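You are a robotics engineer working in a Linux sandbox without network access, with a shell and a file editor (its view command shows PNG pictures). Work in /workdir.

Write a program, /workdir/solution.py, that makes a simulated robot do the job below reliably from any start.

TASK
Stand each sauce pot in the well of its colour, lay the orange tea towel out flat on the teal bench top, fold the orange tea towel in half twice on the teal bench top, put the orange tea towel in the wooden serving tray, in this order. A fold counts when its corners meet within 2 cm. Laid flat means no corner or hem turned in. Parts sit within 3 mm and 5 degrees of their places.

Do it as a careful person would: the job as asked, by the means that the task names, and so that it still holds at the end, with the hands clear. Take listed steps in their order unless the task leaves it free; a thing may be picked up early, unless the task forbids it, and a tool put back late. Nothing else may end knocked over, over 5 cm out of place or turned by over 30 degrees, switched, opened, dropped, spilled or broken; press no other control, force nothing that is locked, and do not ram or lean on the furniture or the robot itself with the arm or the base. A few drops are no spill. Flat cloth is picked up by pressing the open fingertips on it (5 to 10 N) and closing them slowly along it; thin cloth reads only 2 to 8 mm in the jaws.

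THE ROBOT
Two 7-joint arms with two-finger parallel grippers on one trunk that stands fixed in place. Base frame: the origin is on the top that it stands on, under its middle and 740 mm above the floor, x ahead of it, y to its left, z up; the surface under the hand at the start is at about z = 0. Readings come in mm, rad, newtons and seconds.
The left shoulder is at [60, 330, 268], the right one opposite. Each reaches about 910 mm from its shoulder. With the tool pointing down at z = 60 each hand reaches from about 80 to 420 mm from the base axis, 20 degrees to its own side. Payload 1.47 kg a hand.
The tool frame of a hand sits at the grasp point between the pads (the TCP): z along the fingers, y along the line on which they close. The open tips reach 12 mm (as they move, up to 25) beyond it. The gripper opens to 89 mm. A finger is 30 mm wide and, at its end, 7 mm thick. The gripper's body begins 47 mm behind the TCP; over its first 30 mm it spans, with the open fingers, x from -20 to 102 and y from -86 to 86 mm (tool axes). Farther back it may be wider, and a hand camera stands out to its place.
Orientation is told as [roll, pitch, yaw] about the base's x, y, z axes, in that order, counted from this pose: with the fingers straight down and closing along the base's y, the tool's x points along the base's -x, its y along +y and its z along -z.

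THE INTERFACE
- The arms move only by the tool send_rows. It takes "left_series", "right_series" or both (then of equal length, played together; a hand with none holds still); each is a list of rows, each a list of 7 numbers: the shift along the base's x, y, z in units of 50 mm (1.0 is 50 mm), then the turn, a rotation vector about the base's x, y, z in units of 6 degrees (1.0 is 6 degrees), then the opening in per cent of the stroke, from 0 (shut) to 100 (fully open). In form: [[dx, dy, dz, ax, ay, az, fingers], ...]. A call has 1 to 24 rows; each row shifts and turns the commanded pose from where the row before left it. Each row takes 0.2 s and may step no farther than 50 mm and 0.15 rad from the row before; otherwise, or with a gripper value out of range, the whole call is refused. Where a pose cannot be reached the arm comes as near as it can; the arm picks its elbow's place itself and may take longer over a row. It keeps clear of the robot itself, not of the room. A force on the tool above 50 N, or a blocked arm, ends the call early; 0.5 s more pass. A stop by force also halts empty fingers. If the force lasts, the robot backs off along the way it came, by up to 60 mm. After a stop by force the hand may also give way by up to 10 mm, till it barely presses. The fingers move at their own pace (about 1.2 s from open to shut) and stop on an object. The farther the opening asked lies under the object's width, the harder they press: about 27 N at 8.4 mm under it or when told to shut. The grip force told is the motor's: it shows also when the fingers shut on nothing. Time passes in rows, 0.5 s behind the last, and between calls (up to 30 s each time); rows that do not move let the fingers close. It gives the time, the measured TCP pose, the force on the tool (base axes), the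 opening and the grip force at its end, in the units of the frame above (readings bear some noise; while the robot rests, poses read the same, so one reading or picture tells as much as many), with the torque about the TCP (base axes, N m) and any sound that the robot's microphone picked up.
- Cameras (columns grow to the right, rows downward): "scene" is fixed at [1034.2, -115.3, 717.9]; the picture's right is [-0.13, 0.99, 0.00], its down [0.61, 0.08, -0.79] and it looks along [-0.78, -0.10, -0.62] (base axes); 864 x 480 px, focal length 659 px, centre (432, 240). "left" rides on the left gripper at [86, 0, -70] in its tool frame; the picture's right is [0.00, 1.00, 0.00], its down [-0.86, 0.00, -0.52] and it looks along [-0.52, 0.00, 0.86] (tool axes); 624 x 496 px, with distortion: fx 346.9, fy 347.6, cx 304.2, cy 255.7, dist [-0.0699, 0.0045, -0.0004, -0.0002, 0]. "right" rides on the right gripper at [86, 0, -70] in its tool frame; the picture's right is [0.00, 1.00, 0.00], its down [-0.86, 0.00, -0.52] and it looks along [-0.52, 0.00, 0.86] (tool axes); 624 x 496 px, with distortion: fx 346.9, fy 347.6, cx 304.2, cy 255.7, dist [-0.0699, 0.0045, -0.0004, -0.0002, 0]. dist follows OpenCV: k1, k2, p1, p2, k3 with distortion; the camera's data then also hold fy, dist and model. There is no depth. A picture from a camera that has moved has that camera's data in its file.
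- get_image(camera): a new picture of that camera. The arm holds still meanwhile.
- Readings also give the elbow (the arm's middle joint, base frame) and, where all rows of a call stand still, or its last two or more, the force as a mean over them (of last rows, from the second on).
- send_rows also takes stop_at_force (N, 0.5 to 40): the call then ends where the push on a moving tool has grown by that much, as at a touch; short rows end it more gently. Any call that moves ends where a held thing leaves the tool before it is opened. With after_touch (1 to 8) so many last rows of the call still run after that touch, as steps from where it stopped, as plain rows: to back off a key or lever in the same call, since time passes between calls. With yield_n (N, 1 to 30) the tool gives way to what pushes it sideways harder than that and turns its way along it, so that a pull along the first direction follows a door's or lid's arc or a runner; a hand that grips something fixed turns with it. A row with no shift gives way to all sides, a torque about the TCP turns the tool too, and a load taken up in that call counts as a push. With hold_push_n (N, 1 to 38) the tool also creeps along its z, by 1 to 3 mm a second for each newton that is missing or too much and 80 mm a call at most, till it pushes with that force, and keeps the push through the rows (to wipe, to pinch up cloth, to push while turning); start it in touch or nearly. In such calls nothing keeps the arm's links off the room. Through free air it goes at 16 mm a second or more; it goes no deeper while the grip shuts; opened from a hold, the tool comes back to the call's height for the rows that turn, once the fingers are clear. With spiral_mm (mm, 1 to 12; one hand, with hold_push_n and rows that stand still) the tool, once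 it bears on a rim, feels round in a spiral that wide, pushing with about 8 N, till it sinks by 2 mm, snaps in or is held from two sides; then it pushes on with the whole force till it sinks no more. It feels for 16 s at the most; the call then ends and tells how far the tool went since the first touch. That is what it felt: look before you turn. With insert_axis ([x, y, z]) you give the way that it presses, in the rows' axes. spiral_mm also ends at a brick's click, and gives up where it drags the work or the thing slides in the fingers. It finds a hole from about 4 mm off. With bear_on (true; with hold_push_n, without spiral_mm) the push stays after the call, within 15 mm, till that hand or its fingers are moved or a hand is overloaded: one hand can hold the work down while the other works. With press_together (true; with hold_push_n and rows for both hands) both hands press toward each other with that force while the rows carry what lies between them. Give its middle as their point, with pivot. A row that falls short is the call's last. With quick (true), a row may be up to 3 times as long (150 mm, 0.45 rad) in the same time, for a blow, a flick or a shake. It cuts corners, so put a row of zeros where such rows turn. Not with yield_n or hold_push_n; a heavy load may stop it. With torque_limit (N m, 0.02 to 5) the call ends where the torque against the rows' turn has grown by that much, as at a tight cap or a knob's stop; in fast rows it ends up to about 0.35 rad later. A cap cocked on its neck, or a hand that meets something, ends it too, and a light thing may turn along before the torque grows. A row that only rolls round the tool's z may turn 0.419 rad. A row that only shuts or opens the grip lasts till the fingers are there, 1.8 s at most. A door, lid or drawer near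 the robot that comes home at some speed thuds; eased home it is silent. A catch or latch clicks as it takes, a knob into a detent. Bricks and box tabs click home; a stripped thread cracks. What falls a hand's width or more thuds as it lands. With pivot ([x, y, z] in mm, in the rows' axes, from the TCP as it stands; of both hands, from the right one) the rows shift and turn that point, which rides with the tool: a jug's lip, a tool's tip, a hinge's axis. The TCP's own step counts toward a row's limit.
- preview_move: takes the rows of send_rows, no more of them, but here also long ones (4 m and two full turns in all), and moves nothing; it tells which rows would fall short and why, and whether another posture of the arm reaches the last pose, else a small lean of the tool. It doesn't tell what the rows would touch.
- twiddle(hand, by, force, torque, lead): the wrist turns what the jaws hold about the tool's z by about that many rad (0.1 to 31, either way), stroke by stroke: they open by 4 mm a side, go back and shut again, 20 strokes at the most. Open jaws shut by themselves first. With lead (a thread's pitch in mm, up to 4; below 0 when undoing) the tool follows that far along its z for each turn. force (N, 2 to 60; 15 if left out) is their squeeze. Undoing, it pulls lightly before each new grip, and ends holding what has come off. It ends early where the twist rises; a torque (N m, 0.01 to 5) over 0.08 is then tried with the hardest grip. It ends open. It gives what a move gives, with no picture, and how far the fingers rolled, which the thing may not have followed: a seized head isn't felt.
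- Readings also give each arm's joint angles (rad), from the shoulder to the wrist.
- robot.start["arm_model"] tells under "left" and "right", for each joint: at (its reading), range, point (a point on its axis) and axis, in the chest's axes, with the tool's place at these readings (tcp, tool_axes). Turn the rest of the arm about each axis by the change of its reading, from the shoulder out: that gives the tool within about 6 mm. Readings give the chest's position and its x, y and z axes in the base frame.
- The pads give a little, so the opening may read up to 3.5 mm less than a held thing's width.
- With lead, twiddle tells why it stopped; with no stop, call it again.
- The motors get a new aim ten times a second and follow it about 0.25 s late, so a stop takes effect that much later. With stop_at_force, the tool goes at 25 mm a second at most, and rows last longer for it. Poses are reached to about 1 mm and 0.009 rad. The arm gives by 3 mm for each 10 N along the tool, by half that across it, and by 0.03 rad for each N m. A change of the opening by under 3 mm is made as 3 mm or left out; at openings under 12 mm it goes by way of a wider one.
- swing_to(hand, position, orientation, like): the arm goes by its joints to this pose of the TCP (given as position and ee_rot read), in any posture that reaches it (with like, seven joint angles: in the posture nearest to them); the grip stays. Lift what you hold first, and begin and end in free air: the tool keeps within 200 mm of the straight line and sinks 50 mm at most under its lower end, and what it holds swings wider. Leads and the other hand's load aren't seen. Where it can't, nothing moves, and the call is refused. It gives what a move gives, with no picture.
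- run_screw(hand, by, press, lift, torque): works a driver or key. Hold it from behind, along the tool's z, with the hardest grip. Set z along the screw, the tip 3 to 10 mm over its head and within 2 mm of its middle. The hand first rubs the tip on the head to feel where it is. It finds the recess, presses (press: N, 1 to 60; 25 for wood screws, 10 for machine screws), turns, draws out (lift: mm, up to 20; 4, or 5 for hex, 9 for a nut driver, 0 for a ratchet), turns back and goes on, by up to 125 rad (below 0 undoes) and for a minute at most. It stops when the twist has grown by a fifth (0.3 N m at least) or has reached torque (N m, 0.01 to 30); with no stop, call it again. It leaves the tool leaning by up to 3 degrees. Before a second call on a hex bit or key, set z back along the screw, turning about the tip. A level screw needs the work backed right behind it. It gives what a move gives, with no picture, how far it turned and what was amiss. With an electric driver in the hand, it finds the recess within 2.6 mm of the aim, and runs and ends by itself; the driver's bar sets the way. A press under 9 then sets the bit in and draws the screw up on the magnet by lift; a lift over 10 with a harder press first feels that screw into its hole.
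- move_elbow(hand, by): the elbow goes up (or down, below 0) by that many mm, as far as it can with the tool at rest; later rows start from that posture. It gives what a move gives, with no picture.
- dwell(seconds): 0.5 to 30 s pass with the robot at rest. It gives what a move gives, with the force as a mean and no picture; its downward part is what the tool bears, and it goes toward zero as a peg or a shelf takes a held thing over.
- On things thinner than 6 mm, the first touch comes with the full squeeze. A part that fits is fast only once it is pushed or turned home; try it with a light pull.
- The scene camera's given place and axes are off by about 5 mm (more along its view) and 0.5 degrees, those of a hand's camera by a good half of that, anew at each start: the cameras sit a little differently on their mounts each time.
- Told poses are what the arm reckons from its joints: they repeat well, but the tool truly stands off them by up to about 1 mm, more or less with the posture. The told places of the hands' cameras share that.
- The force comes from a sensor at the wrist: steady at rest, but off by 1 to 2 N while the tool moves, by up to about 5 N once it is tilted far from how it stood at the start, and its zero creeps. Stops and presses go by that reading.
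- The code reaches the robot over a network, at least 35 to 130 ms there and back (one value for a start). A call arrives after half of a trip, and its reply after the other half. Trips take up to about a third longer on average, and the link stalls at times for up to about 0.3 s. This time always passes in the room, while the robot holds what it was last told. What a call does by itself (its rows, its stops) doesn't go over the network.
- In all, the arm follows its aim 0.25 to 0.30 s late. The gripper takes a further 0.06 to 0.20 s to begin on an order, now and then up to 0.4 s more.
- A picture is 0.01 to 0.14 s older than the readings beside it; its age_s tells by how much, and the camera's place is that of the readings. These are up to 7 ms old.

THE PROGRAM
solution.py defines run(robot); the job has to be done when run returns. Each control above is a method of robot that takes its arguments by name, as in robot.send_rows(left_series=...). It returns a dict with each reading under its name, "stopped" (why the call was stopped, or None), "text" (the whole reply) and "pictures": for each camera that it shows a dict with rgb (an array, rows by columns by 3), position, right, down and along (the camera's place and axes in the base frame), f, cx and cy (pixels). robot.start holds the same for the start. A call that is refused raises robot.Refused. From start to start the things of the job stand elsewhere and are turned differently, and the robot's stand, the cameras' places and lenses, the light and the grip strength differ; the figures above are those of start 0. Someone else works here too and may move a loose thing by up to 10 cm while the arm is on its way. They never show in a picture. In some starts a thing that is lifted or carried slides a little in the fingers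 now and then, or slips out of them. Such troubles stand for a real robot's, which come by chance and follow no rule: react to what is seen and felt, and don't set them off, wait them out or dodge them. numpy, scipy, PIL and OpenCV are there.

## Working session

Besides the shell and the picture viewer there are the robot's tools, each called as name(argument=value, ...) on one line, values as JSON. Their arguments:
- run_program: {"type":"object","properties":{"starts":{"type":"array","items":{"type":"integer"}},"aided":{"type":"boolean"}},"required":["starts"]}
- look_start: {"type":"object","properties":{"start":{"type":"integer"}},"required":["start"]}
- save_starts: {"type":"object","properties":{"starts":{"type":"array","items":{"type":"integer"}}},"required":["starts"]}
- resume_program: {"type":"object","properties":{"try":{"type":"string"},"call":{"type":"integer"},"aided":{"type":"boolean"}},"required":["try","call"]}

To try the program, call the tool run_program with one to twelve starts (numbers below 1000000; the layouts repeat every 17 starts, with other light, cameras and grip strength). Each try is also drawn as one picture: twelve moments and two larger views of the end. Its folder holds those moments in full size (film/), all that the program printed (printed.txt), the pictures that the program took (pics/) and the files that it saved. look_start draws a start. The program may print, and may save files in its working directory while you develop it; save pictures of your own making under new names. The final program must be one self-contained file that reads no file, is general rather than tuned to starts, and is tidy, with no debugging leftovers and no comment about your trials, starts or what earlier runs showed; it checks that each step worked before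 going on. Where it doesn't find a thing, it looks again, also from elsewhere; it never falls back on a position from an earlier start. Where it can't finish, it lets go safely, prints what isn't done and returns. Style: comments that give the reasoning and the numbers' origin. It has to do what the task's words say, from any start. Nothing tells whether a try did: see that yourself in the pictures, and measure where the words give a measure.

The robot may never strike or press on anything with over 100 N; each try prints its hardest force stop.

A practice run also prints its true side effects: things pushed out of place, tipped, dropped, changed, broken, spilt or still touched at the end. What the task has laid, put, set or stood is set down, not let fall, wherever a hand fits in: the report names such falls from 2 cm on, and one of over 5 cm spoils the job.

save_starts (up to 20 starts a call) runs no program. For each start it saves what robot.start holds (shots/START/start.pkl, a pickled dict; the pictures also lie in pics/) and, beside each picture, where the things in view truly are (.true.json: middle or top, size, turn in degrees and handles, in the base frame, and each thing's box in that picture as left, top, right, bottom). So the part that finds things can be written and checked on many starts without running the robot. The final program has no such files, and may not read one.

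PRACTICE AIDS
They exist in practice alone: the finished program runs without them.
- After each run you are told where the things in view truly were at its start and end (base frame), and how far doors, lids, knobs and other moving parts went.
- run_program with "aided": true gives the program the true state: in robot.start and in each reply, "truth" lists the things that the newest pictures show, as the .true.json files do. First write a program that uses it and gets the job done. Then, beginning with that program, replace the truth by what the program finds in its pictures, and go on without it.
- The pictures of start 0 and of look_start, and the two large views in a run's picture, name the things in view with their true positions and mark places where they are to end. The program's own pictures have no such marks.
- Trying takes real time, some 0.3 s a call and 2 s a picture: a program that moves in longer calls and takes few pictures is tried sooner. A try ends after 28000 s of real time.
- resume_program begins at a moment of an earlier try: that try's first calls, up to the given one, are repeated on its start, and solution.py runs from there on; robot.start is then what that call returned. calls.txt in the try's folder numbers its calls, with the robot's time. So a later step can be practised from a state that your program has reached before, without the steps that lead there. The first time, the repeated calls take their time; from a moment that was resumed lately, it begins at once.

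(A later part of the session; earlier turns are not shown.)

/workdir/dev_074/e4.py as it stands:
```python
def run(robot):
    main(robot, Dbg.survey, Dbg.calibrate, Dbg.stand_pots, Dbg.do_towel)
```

```bash
cd /workdir; wc -l dev/p*.py dev/dbg.py dev/e4.py; sed -n 1,270p dev/p4_towel.py
```

```text
   361 dev/p0_core.py
   264 dev/p1_see.py
   242 dev/p1t_see.py
   263 dev/p2_room.py
   528 dev/p3_pots.py
  1088 dev/p4_towel.py
    21 dev/pk.py
    16 dev/pl.py
    14 dev/pt.py
    22 dev/pv.py
    29 dev/pv2.py
    22 dev/pv3.py
    19 dev/pv4.py
    73 dev/dbg.py
     2 dev/e4.py
  2964 total


# ------------------------------------------------------------ handling cloth

AHEAD = np.array([1.0, 0.0])
PINCH_GAP = 40.0
# A pinch leaves a lasting kink in an edge that it takes along. So a hem is pinched a
# whole gap inside, and three finger half-widths from its end.
HEM_IN, END_IN = 40.0, 45.0


def dip_of(pose, way):
    """The angle by which the finger that is ahead along `way` stands lower than the other."""
    return pose.lean[1] * (-1 if way @ direction(pose.yaw + 90) > 0 else 1)


def dipped(pose, place, gap, way, dip):
    """The hand turned to that dip, with its lower fingertip at the height of `place`."""
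    pose = Pose(place, pose.yaw, (pose.lean[0], dip_of(Pose(place, pose.yaw, (0, dip)), way)))
    return pose.moved((gap / 2 + 7) * abs(np.sin(np.radians(dip))) * UP - tip_length(gap) * pose.axes[:, 2])


class ClothHands(PotJob):
    """Pinching, lifting and laying. The lead hand is the one on the towel's side of
    the bench, the aid is the other. Places are those of the fingertips."""

    def choose_sides(self):
        if not self.heap:
            self.survey()
        if not self.heap:
            raise GiveUp("the towel was not found")
        self.lead = "right" if self.heap[0][1] < self.tray.middle[1] else "left"
        self.aid = other(self.lead)
        self.side = np.array([0.0, np.sign(self.shoulder[self.lead][1])])
        self.yaw = heading(-self.side)   # both hands close across the towel's length
        self.last_seen, self.heap = np.array(self.heap[0][:2]), []   # no longer a thing to keep off
        self.middle = self.work_area()

    def tips(self, hand):
        pose = self.pose(hand)
        return pose.p + tip_length(self.opening(hand)) * pose.axes[:, 2]

    def tips_allowed(self, hand, place):
        """The robot keeps a hand 190 mm from the other arm's shoulder, and off its own foot."""
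        return (dist(place[:2], self.shoulder[other(hand)][:2]) > (200 if place[2] > 130 else 188)
                and dist(place[:2], self.shoulder[hand][:2]) > 135)

    def tips_at(self, hand, place, yaw, gap=0.0, drift=70.0):
        """The pose with the fingertips there that leans least, from or toward the shoulder.
        Two hands on one cloth cannot stop to swivel, so an elbow needs room to `drift`."""
        if not self.tips_allowed(hand, place):
            return None
        outward = direction(self.bearing(hand, place))
        best, least = None, np.inf
        for lean in sorted(range(-44, 57, 4), key=abs):
            if abs(lean) >= least:
                break
            pose = Pose.leaning(np.zeros(3), yaw, lean * outward)
            # Near the bench, a leaning hand rises till its lowest corner is clear.
            low = min(place[2], 6.0) + np.abs(np.sin(np.radians(pose.lean))) @ (15, gap / 2 + 7)
            pose = pose.to(at(place, max(place[2], low)) - tip_length(gap) * pose.axes[:, 2])
            cost = abs(lean) + max(0.0, REAR_PLANNED + drift - self.rear(hand, pose)) / 2
            if cost < least and self.in_reach(hand, pose):
                best, least = pose, cost
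        return best

    def pinch_pose(self, hand, place, yaw, gap=PINCH_GAP, floor=0.0):
        """The hand just over the cloth, in reach also 65 mm higher. It may lean a little,
        but only about the line on which it closes, so that both tips press alike."""
        for lean in (0, -7, 7, -14, 14, -21, 21) if self.tips_allowed(hand, at(place, 0)) else ():
            pose = Pose(np.zeros(3), yaw, (lean, 0))
            pose = pose.to(at(place, floor + 10) - tip_length(gap) * pose.axes[:, 2])
            room = self.room_in_tray(pose, gap) if floor else self.clearance(pose, gap)
            if self.in_reach(hand, pose) and self.in_reach(hand, pose.moved(65 * UP)) and room > 3:
                return pose
        return None

    def either_way(self, hand, place, yaw, gap=PINCH_GAP, floor=0.0):
        """The same for a pinch on its own, where a half turn of the hand makes no difference."""
        poses = filter(None, (self.pinch_pose(hand, place, yaw + turn, gap, floor) for turn in (0, 180)))
        return min(poses, key=lambda p: abs(p.lean[0]), default=None)

    def work_area(self):
        """The middle of the best place for the flat towel: inside the bench, clear of
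        the tray and the arms' feet, and in easy reach of both hands."""
        def cramp(middle):
            flat = rectangle(middle, 0, np.array([SHORT, LONG]))
            start = middle + 160 * AHEAD
            swept = np.concatenate([np.linspace(p - LONG / 2 * self.side, p + LONG / 2 * self.side, 9)
                                    for p in np.linspace(start, middle - SHORT / 2 * AHEAD, 5)])
            margins = (depth_in(self.bench, flat).min() + 20, self.room_at(at(swept, 5)),
                       self.room_at(at([middle - 255 * self.side], 5)) + 15,   # for the hand that folds
                       depth_in(self.bench, start) + 25, depth_in(self.bench, middle + 260 * self.side) + 20)
            return sum(max(0.0, 55 - m) ** 2 for m in margins) / 40

        def strain(middle):
            points = [at(middle + x * AHEAD, z) for x, z in ((180, 260), (-130, 5), (-145, 260), (140, 5))]
            goals = [(hand, point + at(s * self.side, 0)) for point in points
                     for hand, s in ((self.aid, -170), (self.lead, 155), (self.lead, 250))]
            goals += [(hand, at(middle + s * self.side + x * AHEAD, z)) for x in (-110, 110) for z in (5, 70)
                      for hand, s in ((self.aid, -160), (self.lead, 160))]
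            goals += [(self.lead, at(middle + x * AHEAD, 5)) for x in (-70, 70)]
            poses = [self.tips_at(hand, place, self.yaw) for hand, place in goals]
            return sum(60 if p is None else np.linalg.norm(p.lean) / (4 if p.p[2] < 150 else 8) for p in poses)

        places = [p for p in self.bench_places(15.0) if p[0] > 280 and -30 < p @ self.side < 520
                  and depth_in(self.bench, p) > SHORT / 2]
        costs = np.array([cramp(p) for p in places])
        best, least = None, np.inf
        for k in np.argsort(costs):
            if costs[k] >= least:
                break
            total = costs[k] + strain(places[k])
            best, least = (places[k], total) if total < least else (best, least)
        if best is None:
            raise GiveUp("no room was found to spread the towel")
        LOG("area", 1, best, least, cramp(best))
        return best

    def tip_poses(self, paths):
        """Poses that take the fingertips through way points, given for each hand as
        (place, yaw); None if one of them is out of reach."""
        here = {h: np.r_[self.tips(h), self.pose(h).yaw] for h in paths}
        poses = {h: [] for h in paths}
        for goals in zip(*paths.values()):
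            there = {h: np.r_[p, self.unwound(h, Pose(p, yaw)).yaw] for h, (p, yaw) in zip(paths, goals)}
            # The lean that keeps a pose in reach changes along the way.
            count = int(max(dist(here[h], there[h]) for h in paths) / 70) + 1
            for h in paths:
                poses[h] += [self.tips_at(h, x[:3], x[3], self.gap[h]) for x in np.linspace(here[h], there[h], count + 1)[1:]]
            here = there
        return poses if all(map(all, poses.values())) else None

    def go(self, paths, step=48.0, **options):
        """Moves the fingertips through such way points; tells whether they got there. An
        elbow is not swivelled while the cloth may be taut between the hands."""
        poses = self.tip_poses(paths)
        if poses is None:
            LOG("   UNREACHABLE", [(h, [p for p, _ in path]) for h, path in paths.items()])
            return False
        for hand in poses:
            if not self.has_cloth(other(hand)):
                self.prepare(hand, poses[hand])
        return not self.move(poses, step, **options) and all(self.off(h, poses[h][-1]) < 15 for h in poses)

    def haul(self, paths, step=48.0):
        """The same with cloth in the hands; tells also whether they still have it."""
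        return self.go(paths, step) and all(map(self.has_cloth, paths))

    def shifted(self, hands, *steps):
        """Way points for these hands alike, from (shift along the bench, height) pairs."""
        return {h: [(at(self.tips(h)[:2] + shift, z), self.pose(h).yaw) for shift, z in steps] for h in hands}

    def lift(self, hands, z, step=30.0):
        return self.go({h: [(at(self.tips(h), max(z, self.tips(h)[2])), self.pose(h).yaw)] for h in hands}, step)

    def has_cloth(self, hand):
        return self.gap[hand] == 0 and self.opening(hand) > 1.2   # one layer reads 2.5 mm

    def stand_off(self, hand):
        """Takes an empty hand just out of the towel's space, toward its own side."""
        outward = self.side if hand == self.lead else -self.side
        place = at((420, self.last_seen[1]) + 370 * outward, 230)
        if (self.tips(hand) - place)[:2] @ outward < -20:
            self.gap[hand] = PINCH_GAP
            goal = self.tips_at(hand, place, self.yaw, PINCH_GAP)
            if goal is None or not self.travel(hand, goal):
                self.park(hand)

    def see_from(self, hand, place, distance, yaw=180.0, z=2.0):
        """The towel's outline from above that place; by default with the picture's long
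        side along the towel's length."""
        self.gap[hand] = STROKE
        for turn, lean in itertools.product((0, 20, -20, 45, -45), (0, 12, -12, -24, -36)):
            twist = wrap(yaw + turn - self.bearing(hand, place) - 180)
            pose = self.viewpoint(hand, at(place, z), distance, twist, lean)
            if self.in_reach(hand, pose) and self.clearance(pose, STROKE) > 10 and self.travel(hand, pose):
                return self.outline_now(hand, z)
        self.park(hand)
        return None

    def outline_now(self, hand, z=2.0):
        seen = Outline(self.look(hand), self.bench, self.tray, z)
        LOG("  pic", "#%d" % self.pics, hand, "t", self.now["time"], seen.found and (seen.share, seen.box, seen.spans.min(1), seen.spans.max(1), seen.cuts, seen.free.mean()), TRUE(self, "towel"))
        return seen if seen.found else None

    def see_towel(self, distance=480.0, z=2.0):
        """The whole towel; it is looked for again if it is not, or only partly, in view."""
        seen = None
        for attempt in range(3):
            self.stand_off(self.aid)
            seen = self.see_from(self.lead, self.last_seen, distance + 30 * attempt, z=z)
            if seen is not None:
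                moved, self.last_seen = dist(seen.middle, self.last_seen), seen.middle
                if seen.free.mean() > 0.8 and moved < 70 or moved < 25:
                    return seen
            elif attempt < 2:
                self.survey()
                self.choose_sides()
        if seen is None:
            raise GiveUp("the towel was not found")
        return seen

    def come_down(self, poses, gap, seen=None):
        """Takes the hands to these poses from above. Just before, a look tells whether
        the towel still lies as it was `seen`, since someone may have moved it."""
        self.gap.update(dict.fromkeys(poses, gap))
        if not all(pose and self.travel(h, pose.moved(65 * UP)) for h, pose in poses.items()):
            LOG("   no come_down", [(h, p and p.p) for h, p in poses.items()])
            return False
        if seen is not None and not seen.still_fits(self.look(list(poses)[-1])):
            LOG("   MOVED")
            return False
        return not self.move(poses, 20.0)

    def rub(self, hands, push, way, *steps):
        """Presses the tips down with that force, which takes a second, and keeps it through
        the steps. Each is (run along `way`, gap, dip, count of rows)."""
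        series = {}
        for hand in hands:
            here = self.pose(hand)
            states = [np.array([0.0, self.gap[hand], dip_of(here, way)])] * 6
            for run, gap, dip, count in steps:
                states += list(np.linspace(states[-1], (states[-1][0] + run, gap, dip), count + 1)[1:])
            poses = [dipped(here, at(run * way, 0), gap, way, dip) for run, gap, dip in states]
            series[hand] = [row(a, b, state[1]) for a, b, state in zip(poses, poses[1:], states[1:])]
            self.gap[hand] = states[-1][1]
        return not self.send(series, hold_push_n=push)

    def close_on(self, hands, way=AHEAD, steps=((0.0, 0.0, 0.0, 4),), push=7.0):
        """Presses the open tips on the cloth and closes them slowly along it. Tells whether
        each hand then has cloth; if not, all let go."""
        self.rub(hands, push, way, *steps)
        LOG("  pinch", [(h, self.tips(h), self.pose(h).yaw, self.opening(h)) for h in hands], self.now["time"])
        # Rows count from the arm's aim, which under a push lies up to 0.7 mm a newton too deep.
        self.move({h: self.pose(h).moved(0.8 * push * UP) for h in hands})
        caught = all(map(self.has_cloth, hands))
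        if not caught:
            self.release(hands)
        return caught

    def pinch(self, poses, seen=None):
        return self.come_down(poses, PINCH_GAP, seen) and self.close_on(poses)

    def release(self, hands, slide=(0.0, 0.0), gap=44.0):
        """Opens the fingers, strokes the pinched ridge out along `slide`, and lifts."""
        if any(self.gap[h] == 0 for h in hands):
            self.grip(dict.fromkeys(hands, gap))
        if np.any(slide):
            any(self.go(self.shifted(hands, (part * slide, 7)), 16.0) for part in (1.0, 0.5))
        if not self.lift(hands, 85.0, 40.0):
            self.move({h: self.pose(h).moved(-50 * self.pose(h).axes[:, 2]) for h in hands}, 40.0)

    def drop_all(self):
        """Lowers whatever cloth the hands hold, if they can in the work area, and lets go."""
        held = [h for h in HANDS if self.gap[h] == 0]
        if not held:
            return
        if any(self.has_cloth(h) and self.tips(h)[2] > 45 for h in held):
            shift = at(self.middle - np.mean([self.tips(h)[:2] for h in held], axis=0), 0)
            self.go({h: [(self.tips(h) + shift, self.pose(h).yaw)] for h in held})
        low = [h for h in held if self.has_cloth(h) and self.tips(h)[2] > 20]
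        if low and self.room_at(np.array([at(self.tips(h), 18) for h in low])) > 25:
            self.go(self.shifted(low, (0.0, 18)), 30.0)
        self.release(held, gap=60.0)


# ------------------------------------------------------ laying the towel flat

def flaws(seen):
```

```bash
cd /workdir; sed -n 270,640p dev/p4_towel.py
```

```text
def flaws(seen):
    """What the towel lacks to lie flat, in mm: of its length, its width and each corner.
    Flat cloth measures up to 11 mm under its size, more on a single line where a hem has a
    kink, and its corners up to 9 mm rounded; the least that turns in is about 15 mm."""
    narrowest = np.sort(seen.spans, axis=1)[:, :2] + (22, 12)
    return np.r_[(LONG, SHORT) - narrowest.min(axis=1), seen.cuts - 10].clip(0)


def overhang(seen):
    """How far the towel has to move to lie well on the bench."""
    return max(0.0, 8 - depth_in(seen.region, seen.frame).min())


class Flatten(ClothHands):
    """Lifted near both ends of a long hem, the towel hangs flat and can be laid flat. In
    a heap these corners are not to be seen, so gravity finds them: the end that trails
    last is a corner, the end that trails last from a corner is the opposite one, and when
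    the towel is laid from these two the other two stick out."""

    def __init__(self, robot):
        super().__init__(robot)
        self.chance = np.random.default_rng(0)   # so that a repeated try differs a little
        self.trailed = False   # the towel lies as it was trailed, its best end toward the aid
        self.lays = []         # the directions in which it has been laid from a hem since then
        self.tidied = []       # the flaws worked on since it was last laid
        self.shares = []       # and how much of it lay open before each

    def tip_pose(self, hand, tip, gap=PINCH_GAP):
        """The hand over a tip, closing as nearly across it as may be; else None."""
        yaw = heading(tip.spot - tip.place)
        if hand == self.aid:
            yaw = self.yaw + np.clip(wrap(yaw + 180 - self.yaw), -50, 50)
        return next(filter(None, (self.either_way(hand, tip.spot, yaw + turn, gap)
                                  for turn in (0, 25, -25, 50, -50, 75, -75))), None)

    def best_end(self, seen, likely):
        """Of the ends that the lead hand can pinch, the way to the one that sticks out most.
        One that shows a corner's stripes counts for more, as does one toward `likely`."""
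        def merit(way):
            tip = seen.tip(way)
            if self.tip_pose(self.lead, tip) is None:
                return -np.inf
            return (dist(tip.place, seen.middle) + 90 * tip.corner + 30 * tip.plain + 60 * way @ likely
                    + self.chance.uniform(0, 25))

        return max(direction(np.arange(0.0, 360.0, 20.0)), key=merit)

    def take_end(self, hand, seen, way):
        """Pinches the towel across the end that lies farthest along `way`. The height of a
        heap is not known, so the hand looks again from close by, and feels for the cloth.
        If it catches nothing, it tries wider."""
        tip = seen.tip(way)
        low = self.tip_pose(hand, tip)
        self.gap[hand] = PINCH_GAP
        hovers = [low.moved(-height * low.axes[:, 2]) for height in (130, 100, 65)] if low else []
        seen = any(self.in_reach(hand, pose) and self.travel(hand, pose) for pose in hovers) and self.outline_now(hand)
        if not seen:
            return False
        LOG("  end", hand, tip, seen.tip(way, tip.place))
        tip = seen.tip(way, tip.place)
        for gap in (PINCH_GAP, 72.0) if tip.plain or hand == self.lead else ():
            low, self.gap[hand] = self.tip_pose(hand, tip, gap), gap
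            if low is None or not self.travel(hand, low.moved(65 * UP)):
                break
            self.move({hand: low.moved(30 * UP)}, 25.0)
            self.move({hand: low}, 6.0, stop_at_force=6.0)
            if self.close_on([hand], steps=[(0.0, 0.0, 0.0, int(gap / 10))]):
                return True
        return False

    def trail(self):
        """The lead hand lifts the towel clear, over the aid's end of the work area, and
        lays most of it out toward its own side."""
        hand, middle = self.lead, self.middle
        start, turned = middle - 240 * self.side, self.yaw - 60 * self.side[1]
        self.last_seen = start
        self.stand_off(self.aid)
        self.last_seen = middle + 60 * self.side
        via = (self.tips(hand)[:2] + start) / 2
        via[0] = max(via[0], middle[0])
        return (self.lift([hand], 60.0) and self.has_cloth(hand)
                and self.haul({hand: [(at(via, 400), turned), (at(start, 480), turned)]})
                and self.haul({hand: [(at(middle + 195 * self.side, 165), self.yaw)]}, 35.0))

    def spread(self, way, reach, beyond):
        """Lifts the towel with both hands, draws it taut between them and drags it along `way`:
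        1 is away from the robot, -1 toward it. The cloth hangs 220 mm, and its lower hem lands
        tucked under unless it is then dragged on for some 50 mm. The hands stop 42 mm up and
        about `reach` past the middle, with room to go `beyond`. Tells whether both still have it."""
        middle, forward = self.middle, way * AHEAD
        span = dist(*(self.tips(h)[:2] for h in HANDS))
        offset = {self.aid: -np.clip(span / 2, 155, 178)}
        offset[self.lead] = offset[self.aid] + np.clip(span - 20, 215, 330)

        def both(points):
            return {h: [(p + at(offset[h] * self.side, 0), self.yaw) for p in points] for h in HANDS}

        if not (self.lift(HANDS, 50.0, 25.0) and self.haul(both([at(middle, 300)]), 35.0)):
            return False
        # Opposite corners lie 488 mm apart, and each is held some 25 mm in.
        self.go({self.lead: [(at(middle + (offset[self.aid] + 448) * self.side, 300), self.yaw)]}, 10.0, stop_at_force=3.0)
        offset[self.lead] = offset[self.aid] + (self.tips(self.lead) - self.tips(self.aid))[:2] @ self.side - 4
        LOG("  span", offset[self.lead] - offset[self.aid], way, [self.opening(h) for h in HANDS], self.now["time"])
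        self.go(self.shifted([self.lead], (-35 * self.side, 300)))   # slack for the swivels
        self.last_seen, self.tidied, self.shares = middle, [], []
        for late, short in sorted(itertools.product(range(-30, 91, 15), range(0, 91, 15)), key=lambda o: abs(o[0]) + 1.1 * o[1]):
            end = middle + (reach + late) * forward
            path = [at(end - (270 - short) * forward, z) for z in (275, 240)] + [at(end, 42)]
            last = at(end + beyond * forward, 5)
            hanging = np.linspace(path[1] - at(LONG / 2 * self.side, 0), path[1] + at(LONG / 2 * self.side, 0), 21)
            poses = depth_in(self.bench, last) > 32 and self.room_at(hanging) > -15 and self.tip_poses(both(path + [last]))
            # Two hands that lean toward each other meet at their wrists.
            if poses and all(dist(*(p.p - 247 * p.axes[:, 2] for p in pair)) > 195 for pair in zip(*poses.values())):
                for hand in HANDS:
                    self.prepare(hand, poses[hand])
                if self.reaches(self.tip_poses(both(path))):
                    LOG("  lay", late, short)
                    return self.haul(both(path[:1]), 35.0) and self.haul(both(path[1:]), 28.0)
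        return False

    def drag(self, hands, way, run, gap):
        """Drags the cloth under the leading fingertips, which press with 4 N, as far of that
        run as the hands can go; meanwhile they open to that gap."""
        def possible(run):
            ends = {h: self.pose(h).moved(at(run * way, 0)) for h in hands}
            return all(self.tips_allowed(h, p.p) and self.in_reach(h, p) and self.clearance(p, gap) > 5
                       and depth_in(self.bench, self.tips(h)[:2] + (run + gap / 2) * way) > 12 for h, p in ends.items())

        run = next(filter(possible, np.arange(run, 0.0, -5.0)), 0.0)
        LOG("  drag", run)
        self.rub(hands, 4.0, way, (0.3 * run, gap, 7.0, 4), (0.7 * run, gap, 7.0, int(run / 12) + 1))
        self.release(hands)

    def touchdown(self, hand, forward, back):
        """Way points that set a held hem down. The strip between the fingers and the hem hangs
        in front, so the fingers point forward as they land, as far as the arm allows; what they
        lack in that they make up by going backward. None if the hand cannot press there."""
        place = self.tips(hand)[:2]
        stance = self.pinch_pose(hand, place + 45 * forward, self.yaw)
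        for tilt in (35, 25, 15, 0) if stance else ():
            low = place - (back + 0.3 * (35 - tilt)) * forward
            way = [dipped(stance, p, 0.0, forward, dip) for p, dip in ((at(place, 42), -tilt), (at(low, 7), -tilt), (at(low, 8), 7))]
            if tilt == 0 or all(self.in_reach(hand, p) and self.rear(hand, p) > REAR_PLANNED + 15 and self.clearance(p, 0.0) > 8 for p in way) and self.reaches({hand: way}):
                LOG("  tilt", hand, tilt, back)
                return way
        return None

    def lay_by_hem(self, way):
        """Lays the towel with the held hem leading. The hands open with the front finger on the
        cloth, which undoes the pinch, and drag on till all is taut again."""
        self.lays.append(way)
        forward = way * AHEAD
        if not self.spread(way, 25, 60):
            return
        back = 12.0 * (int(self.now["time"] * 10) % 2)
        ways = {h: self.touchdown(h, forward, back) for h in HANDS}
        if not all(ways.values()):
            self.go(self.shifted(HANDS, (0.0, 7)), 14.0)
            self.release(HANDS, 45 * forward)
        elif not self.move(ways, 12.0):
            DEBUG_LOOK(self, self.lead)
            self.drag(HANDS, forward, 70.0, 50.0)

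    def turn_over(self, way):
        """Dragged with the held hem trailing, the towel lands on its other face. The strip beyond
        the fingers then lies turned over on top, and is stroked out."""
        self.lays.append(way)
        forward = way * AHEAD
        if self.spread(way, 80, 30) and self.go(self.shifted(HANDS, (0.0, 7)), 14.0):
            self.release(HANDS)
            self.gap = dict.fromkeys(HANDS, 12.0)
            if self.go(self.shifted(HANDS, (-62 * forward, 50))):
                self.go(self.shifted(HANDS, (0.0, 5.5), (77 * forward, 5.5)), 12.0)
            self.release(HANDS)

    @staticmethod
    def hem_spots(seen, hem):
        """Where to pinch near both ends of a long hem, or None. If its far corner does not show,
        the cloth may taper there, as where it is folded from corner to corner. A finger that
        lands beyond that fold sweeps both layers up, so the far pinch keeps 10 mm inside."""
        def point(along, inward):
            return hem.marks[-1] + (along - STRIPE_PITCH * (len(hem.marks) - 1), inward) @ hem.last

        def margin(u, v):
            return min(10.0, seen.depth(point(u, v - 20)) + 8, *(seen.depth(point(u + s, v + 27)) for s in (-15, 15)))

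        near = hem.marks[0] + (END_IN, HEM_IN) @ hem.first
        for mate in seen.hems:
            way = mate.marks[0] - hem.marks[0]
            if (300 < np.linalg.norm(way) < LONG + 15 and min(unit(way) @ hem.first[0], -unit(way) @ mate.first[0]) > 0.8
                    and hem.first[1] @ mate.first[1] > 0.4 and len(hem.marks) + len(mate.marks) >= 7):
                return [near, mate.marks[0] + (END_IN, HEM_IN) @ mate.first]
        # The two hands need 220 mm between them.
        far = max(itertools.product(np.arange(LONG - END_IN - 8, 262, -12), (HEM_IN, 34, 28)), key=lambda p: margin(*p))
        return [near, point(*far)] if len(hem.marks) >= 5 and margin(*far) > -6 else None

    def hands_at(self, spots, gap=PINCH_GAP):
        """Both hands over two spots, closing square to the line between them."""
        spots = sorted(spots, key=lambda p: -p @ self.side)
        return {h: self.pinch_pose(h, p, heading(spots[1] - spots[0]), gap) for h, p in zip((self.lead, self.aid), spots)}

    def long_hem(self, seen):
        """The hands' poses at the long hem that shows most of itself, and the direction of its
        lay. Of two flaps that overlap that is the upper one, which lifts off freely. The
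        hem that trailed in the last lay is the one that lies best."""
        options = []
        for hem in seen.hems:
            spots = self.hem_spots(seen, hem)
            poses = spots and abs(unit(spots[1] - spots[0])[1]) > 0.35 and self.hands_at(spots)
            way = -int(np.sign(hem.first[1] @ AHEAD))
            LOG("  hem", hem.marks[0], len(hem.marks), hem.score, spots, way, poses and all(poses.values()))
            if poses and all(poses.values()):
                options.append((len(hem.marks) + dist(*spots) / 20 - 8 * (self.lays[-1:] == [way]), poses, way))
        return max(options, key=lambda o: o[0])[1:] if options else None

    def by_opposite_corners(self):
        """Takes the trailing end too and lays the towel from both. Where that end lies too near
        to be the opposite corner, the towel is put down; it is then a better one to start from."""
        seen = self.see_from(self.aid, self.middle - 100 * self.side, 380.0, self.yaw - 45 * self.side[1])
        length = dist(seen.tip(-self.side).place, self.tips(self.lead)[:2]) if seen else 0.0
        LOG("  length", length)
        if length < 300 or not self.take_end(self.aid, seen, -self.side):
            end = max((self.middle + s * self.side for s in range(140, 330, 20)),
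                      key=lambda p: min(depth_in(self.bench, p), 70) + p @ self.side / 10)
            self.trailed = self.go({self.lead: [(at(end, 18), self.yaw)]}, 35.0)
            return
        for way in (-1, 1):
            if not (self.spread(way, 70, 30) and self.haul(self.shifted(HANDS, (25 * way * AHEAD, 8)), 20.0)):
                return
            self.release([self.lead])
            seen = self.see_from(self.lead, self.middle + 50 * self.side, 420.0)
            if seen is None or seen.share > 0.63 or not self.has_cloth(self.aid):
                return
            # The towel lies folded from corner to corner. Where the upper flap's long hem leads
            # to the lead's end, it covers the one that is wanted, and the towel is laid the other way.
            held = self.tips(self.aid)[:2]
            covered = any(len(hem.marks) >= 5 and hem.first[0] @ self.side > 0.3 and 200 < dist(hem.marks[0], held) < 310
                          for hem in seen.hems)
            LOG("KEEP", way, covered, held, [(hem.marks[0], len(hem.marks)) for hem in seen.hems], self.now["time"])
            if way > 0 or not covered:
                self.by_next_corner(seen, way)
                return
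            if not self.take_end(self.lead, seen, self.side):
                return

    def by_next_corner(self, seen, laid):
        """The aid keeps its corner while the lead takes the other one of the same long hem. That
        sticks out, 230 mm behind the line from corner to corner, on the lead's side."""
        held, tip = self.tips(self.aid)[:2], seen.tip(unit(0.7 * self.side - laid * AHEAD))
        inner = tip.place + 55 * unit(tip.spot - tip.place)
        spot = inner if not tip.corner and seen.depth(inner) > 28 else tip.spot
        LOG("  next", tip, dist(tip.place, held), laid * (held - tip.place) @ AHEAD)
        if (320 < dist(tip.place, held) < 430 and laid * (held - tip.place) @ AHEAD > 100
                and self.pinch({self.lead: self.pinch_pose(self.lead, spot, heading(held - spot))})):
            LOG("FLATTEN", "next", self.now["time"])
            self.lay_by_hem(-laid)

    def start_afresh(self, seen, likely=np.zeros(2)):
        self.lays = []
        if self.take_end(self.lead, seen, self.best_end(seen, likely)) and self.trail():
            self.by_opposite_corners()

    def drag_out(self, seen, a, b, lacking):
        """Drags the towel by the side of its frame from a anticlockwise to b. That draws out
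        a pleat, and unrolls what is tucked under at the far side, which stays behind on the bench."""
        outward, long_side = -left_of(unit(b - a)), dist(a, b) > (LONG + SHORT) / 2
        lines = [(a + b) / 2 + s * unit(b - a) for s in ((-120, 120) if long_side else (0,))]
        spots = [seen.points[seen.nearest(p)] - 22 * outward for p in lines]
        hand = self.lead if outward @ self.side > 0 else self.aid
        poses = self.hands_at(spots, 12.0) if long_side else {hand: self.either_way(hand, spots[0], heading(outward) + 90, 12.0)}
        runs = [run for run in np.arange(min(lacking + 50, 100), 19.0, -10.0)
                if self.room_at(at(np.linspace(a, b, 9) + run * outward, 5)) > 5]
        LOG("TIDY drag", long_side, outward, lacking, runs[:1], self.now["time"])
        if not (runs and all(poses.values()) and min(depth_in(self.bench, p + 45 * outward) for p in spots) > 0
                and self.come_down(poses, 12.0, seen)):
            return False
        self.drag(poses, outward, runs[0], 12.0)
        return True

    def stroke_corner(self, seen, k):
        """Strokes a corner that is turned over on top back out, and presses its kink flat."""
        before, corner, after = seen.frame[[k - 1, k, (k + 1) % 4]]
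        outward = unit(unit(corner - before) + unit(corner - after))
        edge = seen.points[seen.nearest(corner)]
        reach = seen.cuts[k] + 18
        hand = self.lead if (corner - seen.middle) @ self.side > 0 else self.aid
        pose = self.either_way(hand, edge - reach * outward, heading(outward) + 90, 12.0)
        LOG("TIDY corner", hand, edge, seen.cuts[k], self.now["time"])
        if not self.come_down({hand: pose}, 12.0, seen):
            return False
        self.go(self.shifted([hand], (0.0, seen.z + 4), (reach * outward, seen.z + 4)), 9.0)
        self.rub([hand], 5.0, outward, (6.0, 12.0, 0.0, 2))
        self.release([hand])
        return True

    def tidy(self, seen):
        """Works on a small flaw of a towel that lies open; tells whether there was one to try.
        Each remedy is tried once after a lay, a drag across the towel twice."""
        lacking = flaws(seen)
        self.shares.append(seen.share)
        stalled = len(self.shares) > 2 and seen.share < min(0.9, self.shares[-3] + 0.04)
        if seen.share < 0.72 or lacking[1] > 70 or lacking[2:].max() > 45 or stalled:
            return False
        sides = [(seen.frame[k], seen.frame[(k + 1) % 4]) for k in range(4)]
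        nearest = min(range(4), key=lambda k: depth_in(self.bench, np.mean(sides[k], axis=0)))
        remedies = [(self.drag_out, *sides[nearest - 2], overhang(seen))] if overhang(seen) else []
        for flaw, pair in ((1, (0, 2)), (0, (1, 3))):
            # First by a true hem; of two, by the one that led the lay and has the pleat behind it.
            pair = sorted(pair, key=lambda k: (seen.hem_share(*sides[k], STRIPE_IN[1 - flaw]) < 0.5,
                                               -sum(self.lays[-1:]) * (sides[k][0] + sides[k][1])[0]))
            remedies += [(self.drag_out, *sides[k], lacking[flaw]) for k in pair * (1 + flaw) if lacking[flaw]]
        for k in np.nonzero(lacking[2:])[0]:
            remedies += [(self.stroke_corner, k), (self.drag_out, *sides[2 if k < 2 else 0], lacking[2 + k])]
        tried = list(self.tidied)
        for remedy, *details in remedies:
            # A side or a corner is known again by the direction in which it lies.
            place = np.mean(details[:2], axis=0) if remedy == self.drag_out else seen.frame[details[0]]
            name = int(np.round(heading((place - seen.box[0]) / (SHORT, LONG)) / 45)) % 8
            if name in tried:
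                tried.remove(name)
                continue
            self.tidied.append(name)
            if remedy(seen, *details):
                return True
        return False

    def flatten(self, seen):
        """One step toward a flat towel. Where lays from a hem lead nowhere, it starts afresh."""
        trailed, self.trailed = self.trailed, False
        if self.tidy(seen):
            return
        hem = len(self.lays) < (6 if seen.share > 0.7 else 3) and self.long_hem(seen)
        LOG("FLATTEN", "hem" if hem else "trailed" if trailed else "heap", self.now["time"])
        lacking = flaws(seen)
        if not hem:
            self.start_afresh(seen, -self.side * trailed)
        elif not self.pinch(hem[0], seen):
            self.lays.append(hem[1])
        elif not lacking[:2].any() and 0 < lacking.max() <= 12:
            # A corner's tip that stroking did not mend is kinked under; on the other face it is on top.
            LOG("  turnover")
            self.turn_over(-hem[1])
        else:
            self.lay_by_hem(hem[1])


# ------------------------------------------------- folding and putting it away

# For taking an end of the strip. Its two layers hold a finger so far off the bench, by the
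# roll at which both fingers share a push; the outer one comes down so far beside them.
EDGE_PUSH, EDGE_GAP, TWO_LAYERS, BESIDE = 18.0, 54.0, 1.5, 5.0

STROKES = ((107.0, 0.0, 3.5), (140.0, 54.0, 0.7), (92.0, 54.0, 0.7))

# The folded towel's lowest hems lie so far from the outside of its crease. They are slid so far
# over the bench's front edge and taken there; the crease then hangs so far under the fingertips.
OVERHANG, HANG = 30.0, 182.0
SLIDE_GAP = 76.0

# The fingertips' run from the tray's middle, and their height over its floor, that lay it there.
LANDING = ((-103, HANG + 50), (-103, HANG + 2), (-80, HANG - 12), (-10, 108), (46, 50), (76, 20))


def edge_dip(gap, drop):
    """The roll that keeps one fingertip so much lower than the other, up to 10 degrees."""
    return min(10.0, np.degrees(np.arcsin(min(1.0, drop / (gap + 7)))))


# A step starts from the towel folded so often, seen from that distance with its rim at that height.
Step = namedtuple("Step", "do folds distance z aim")
```

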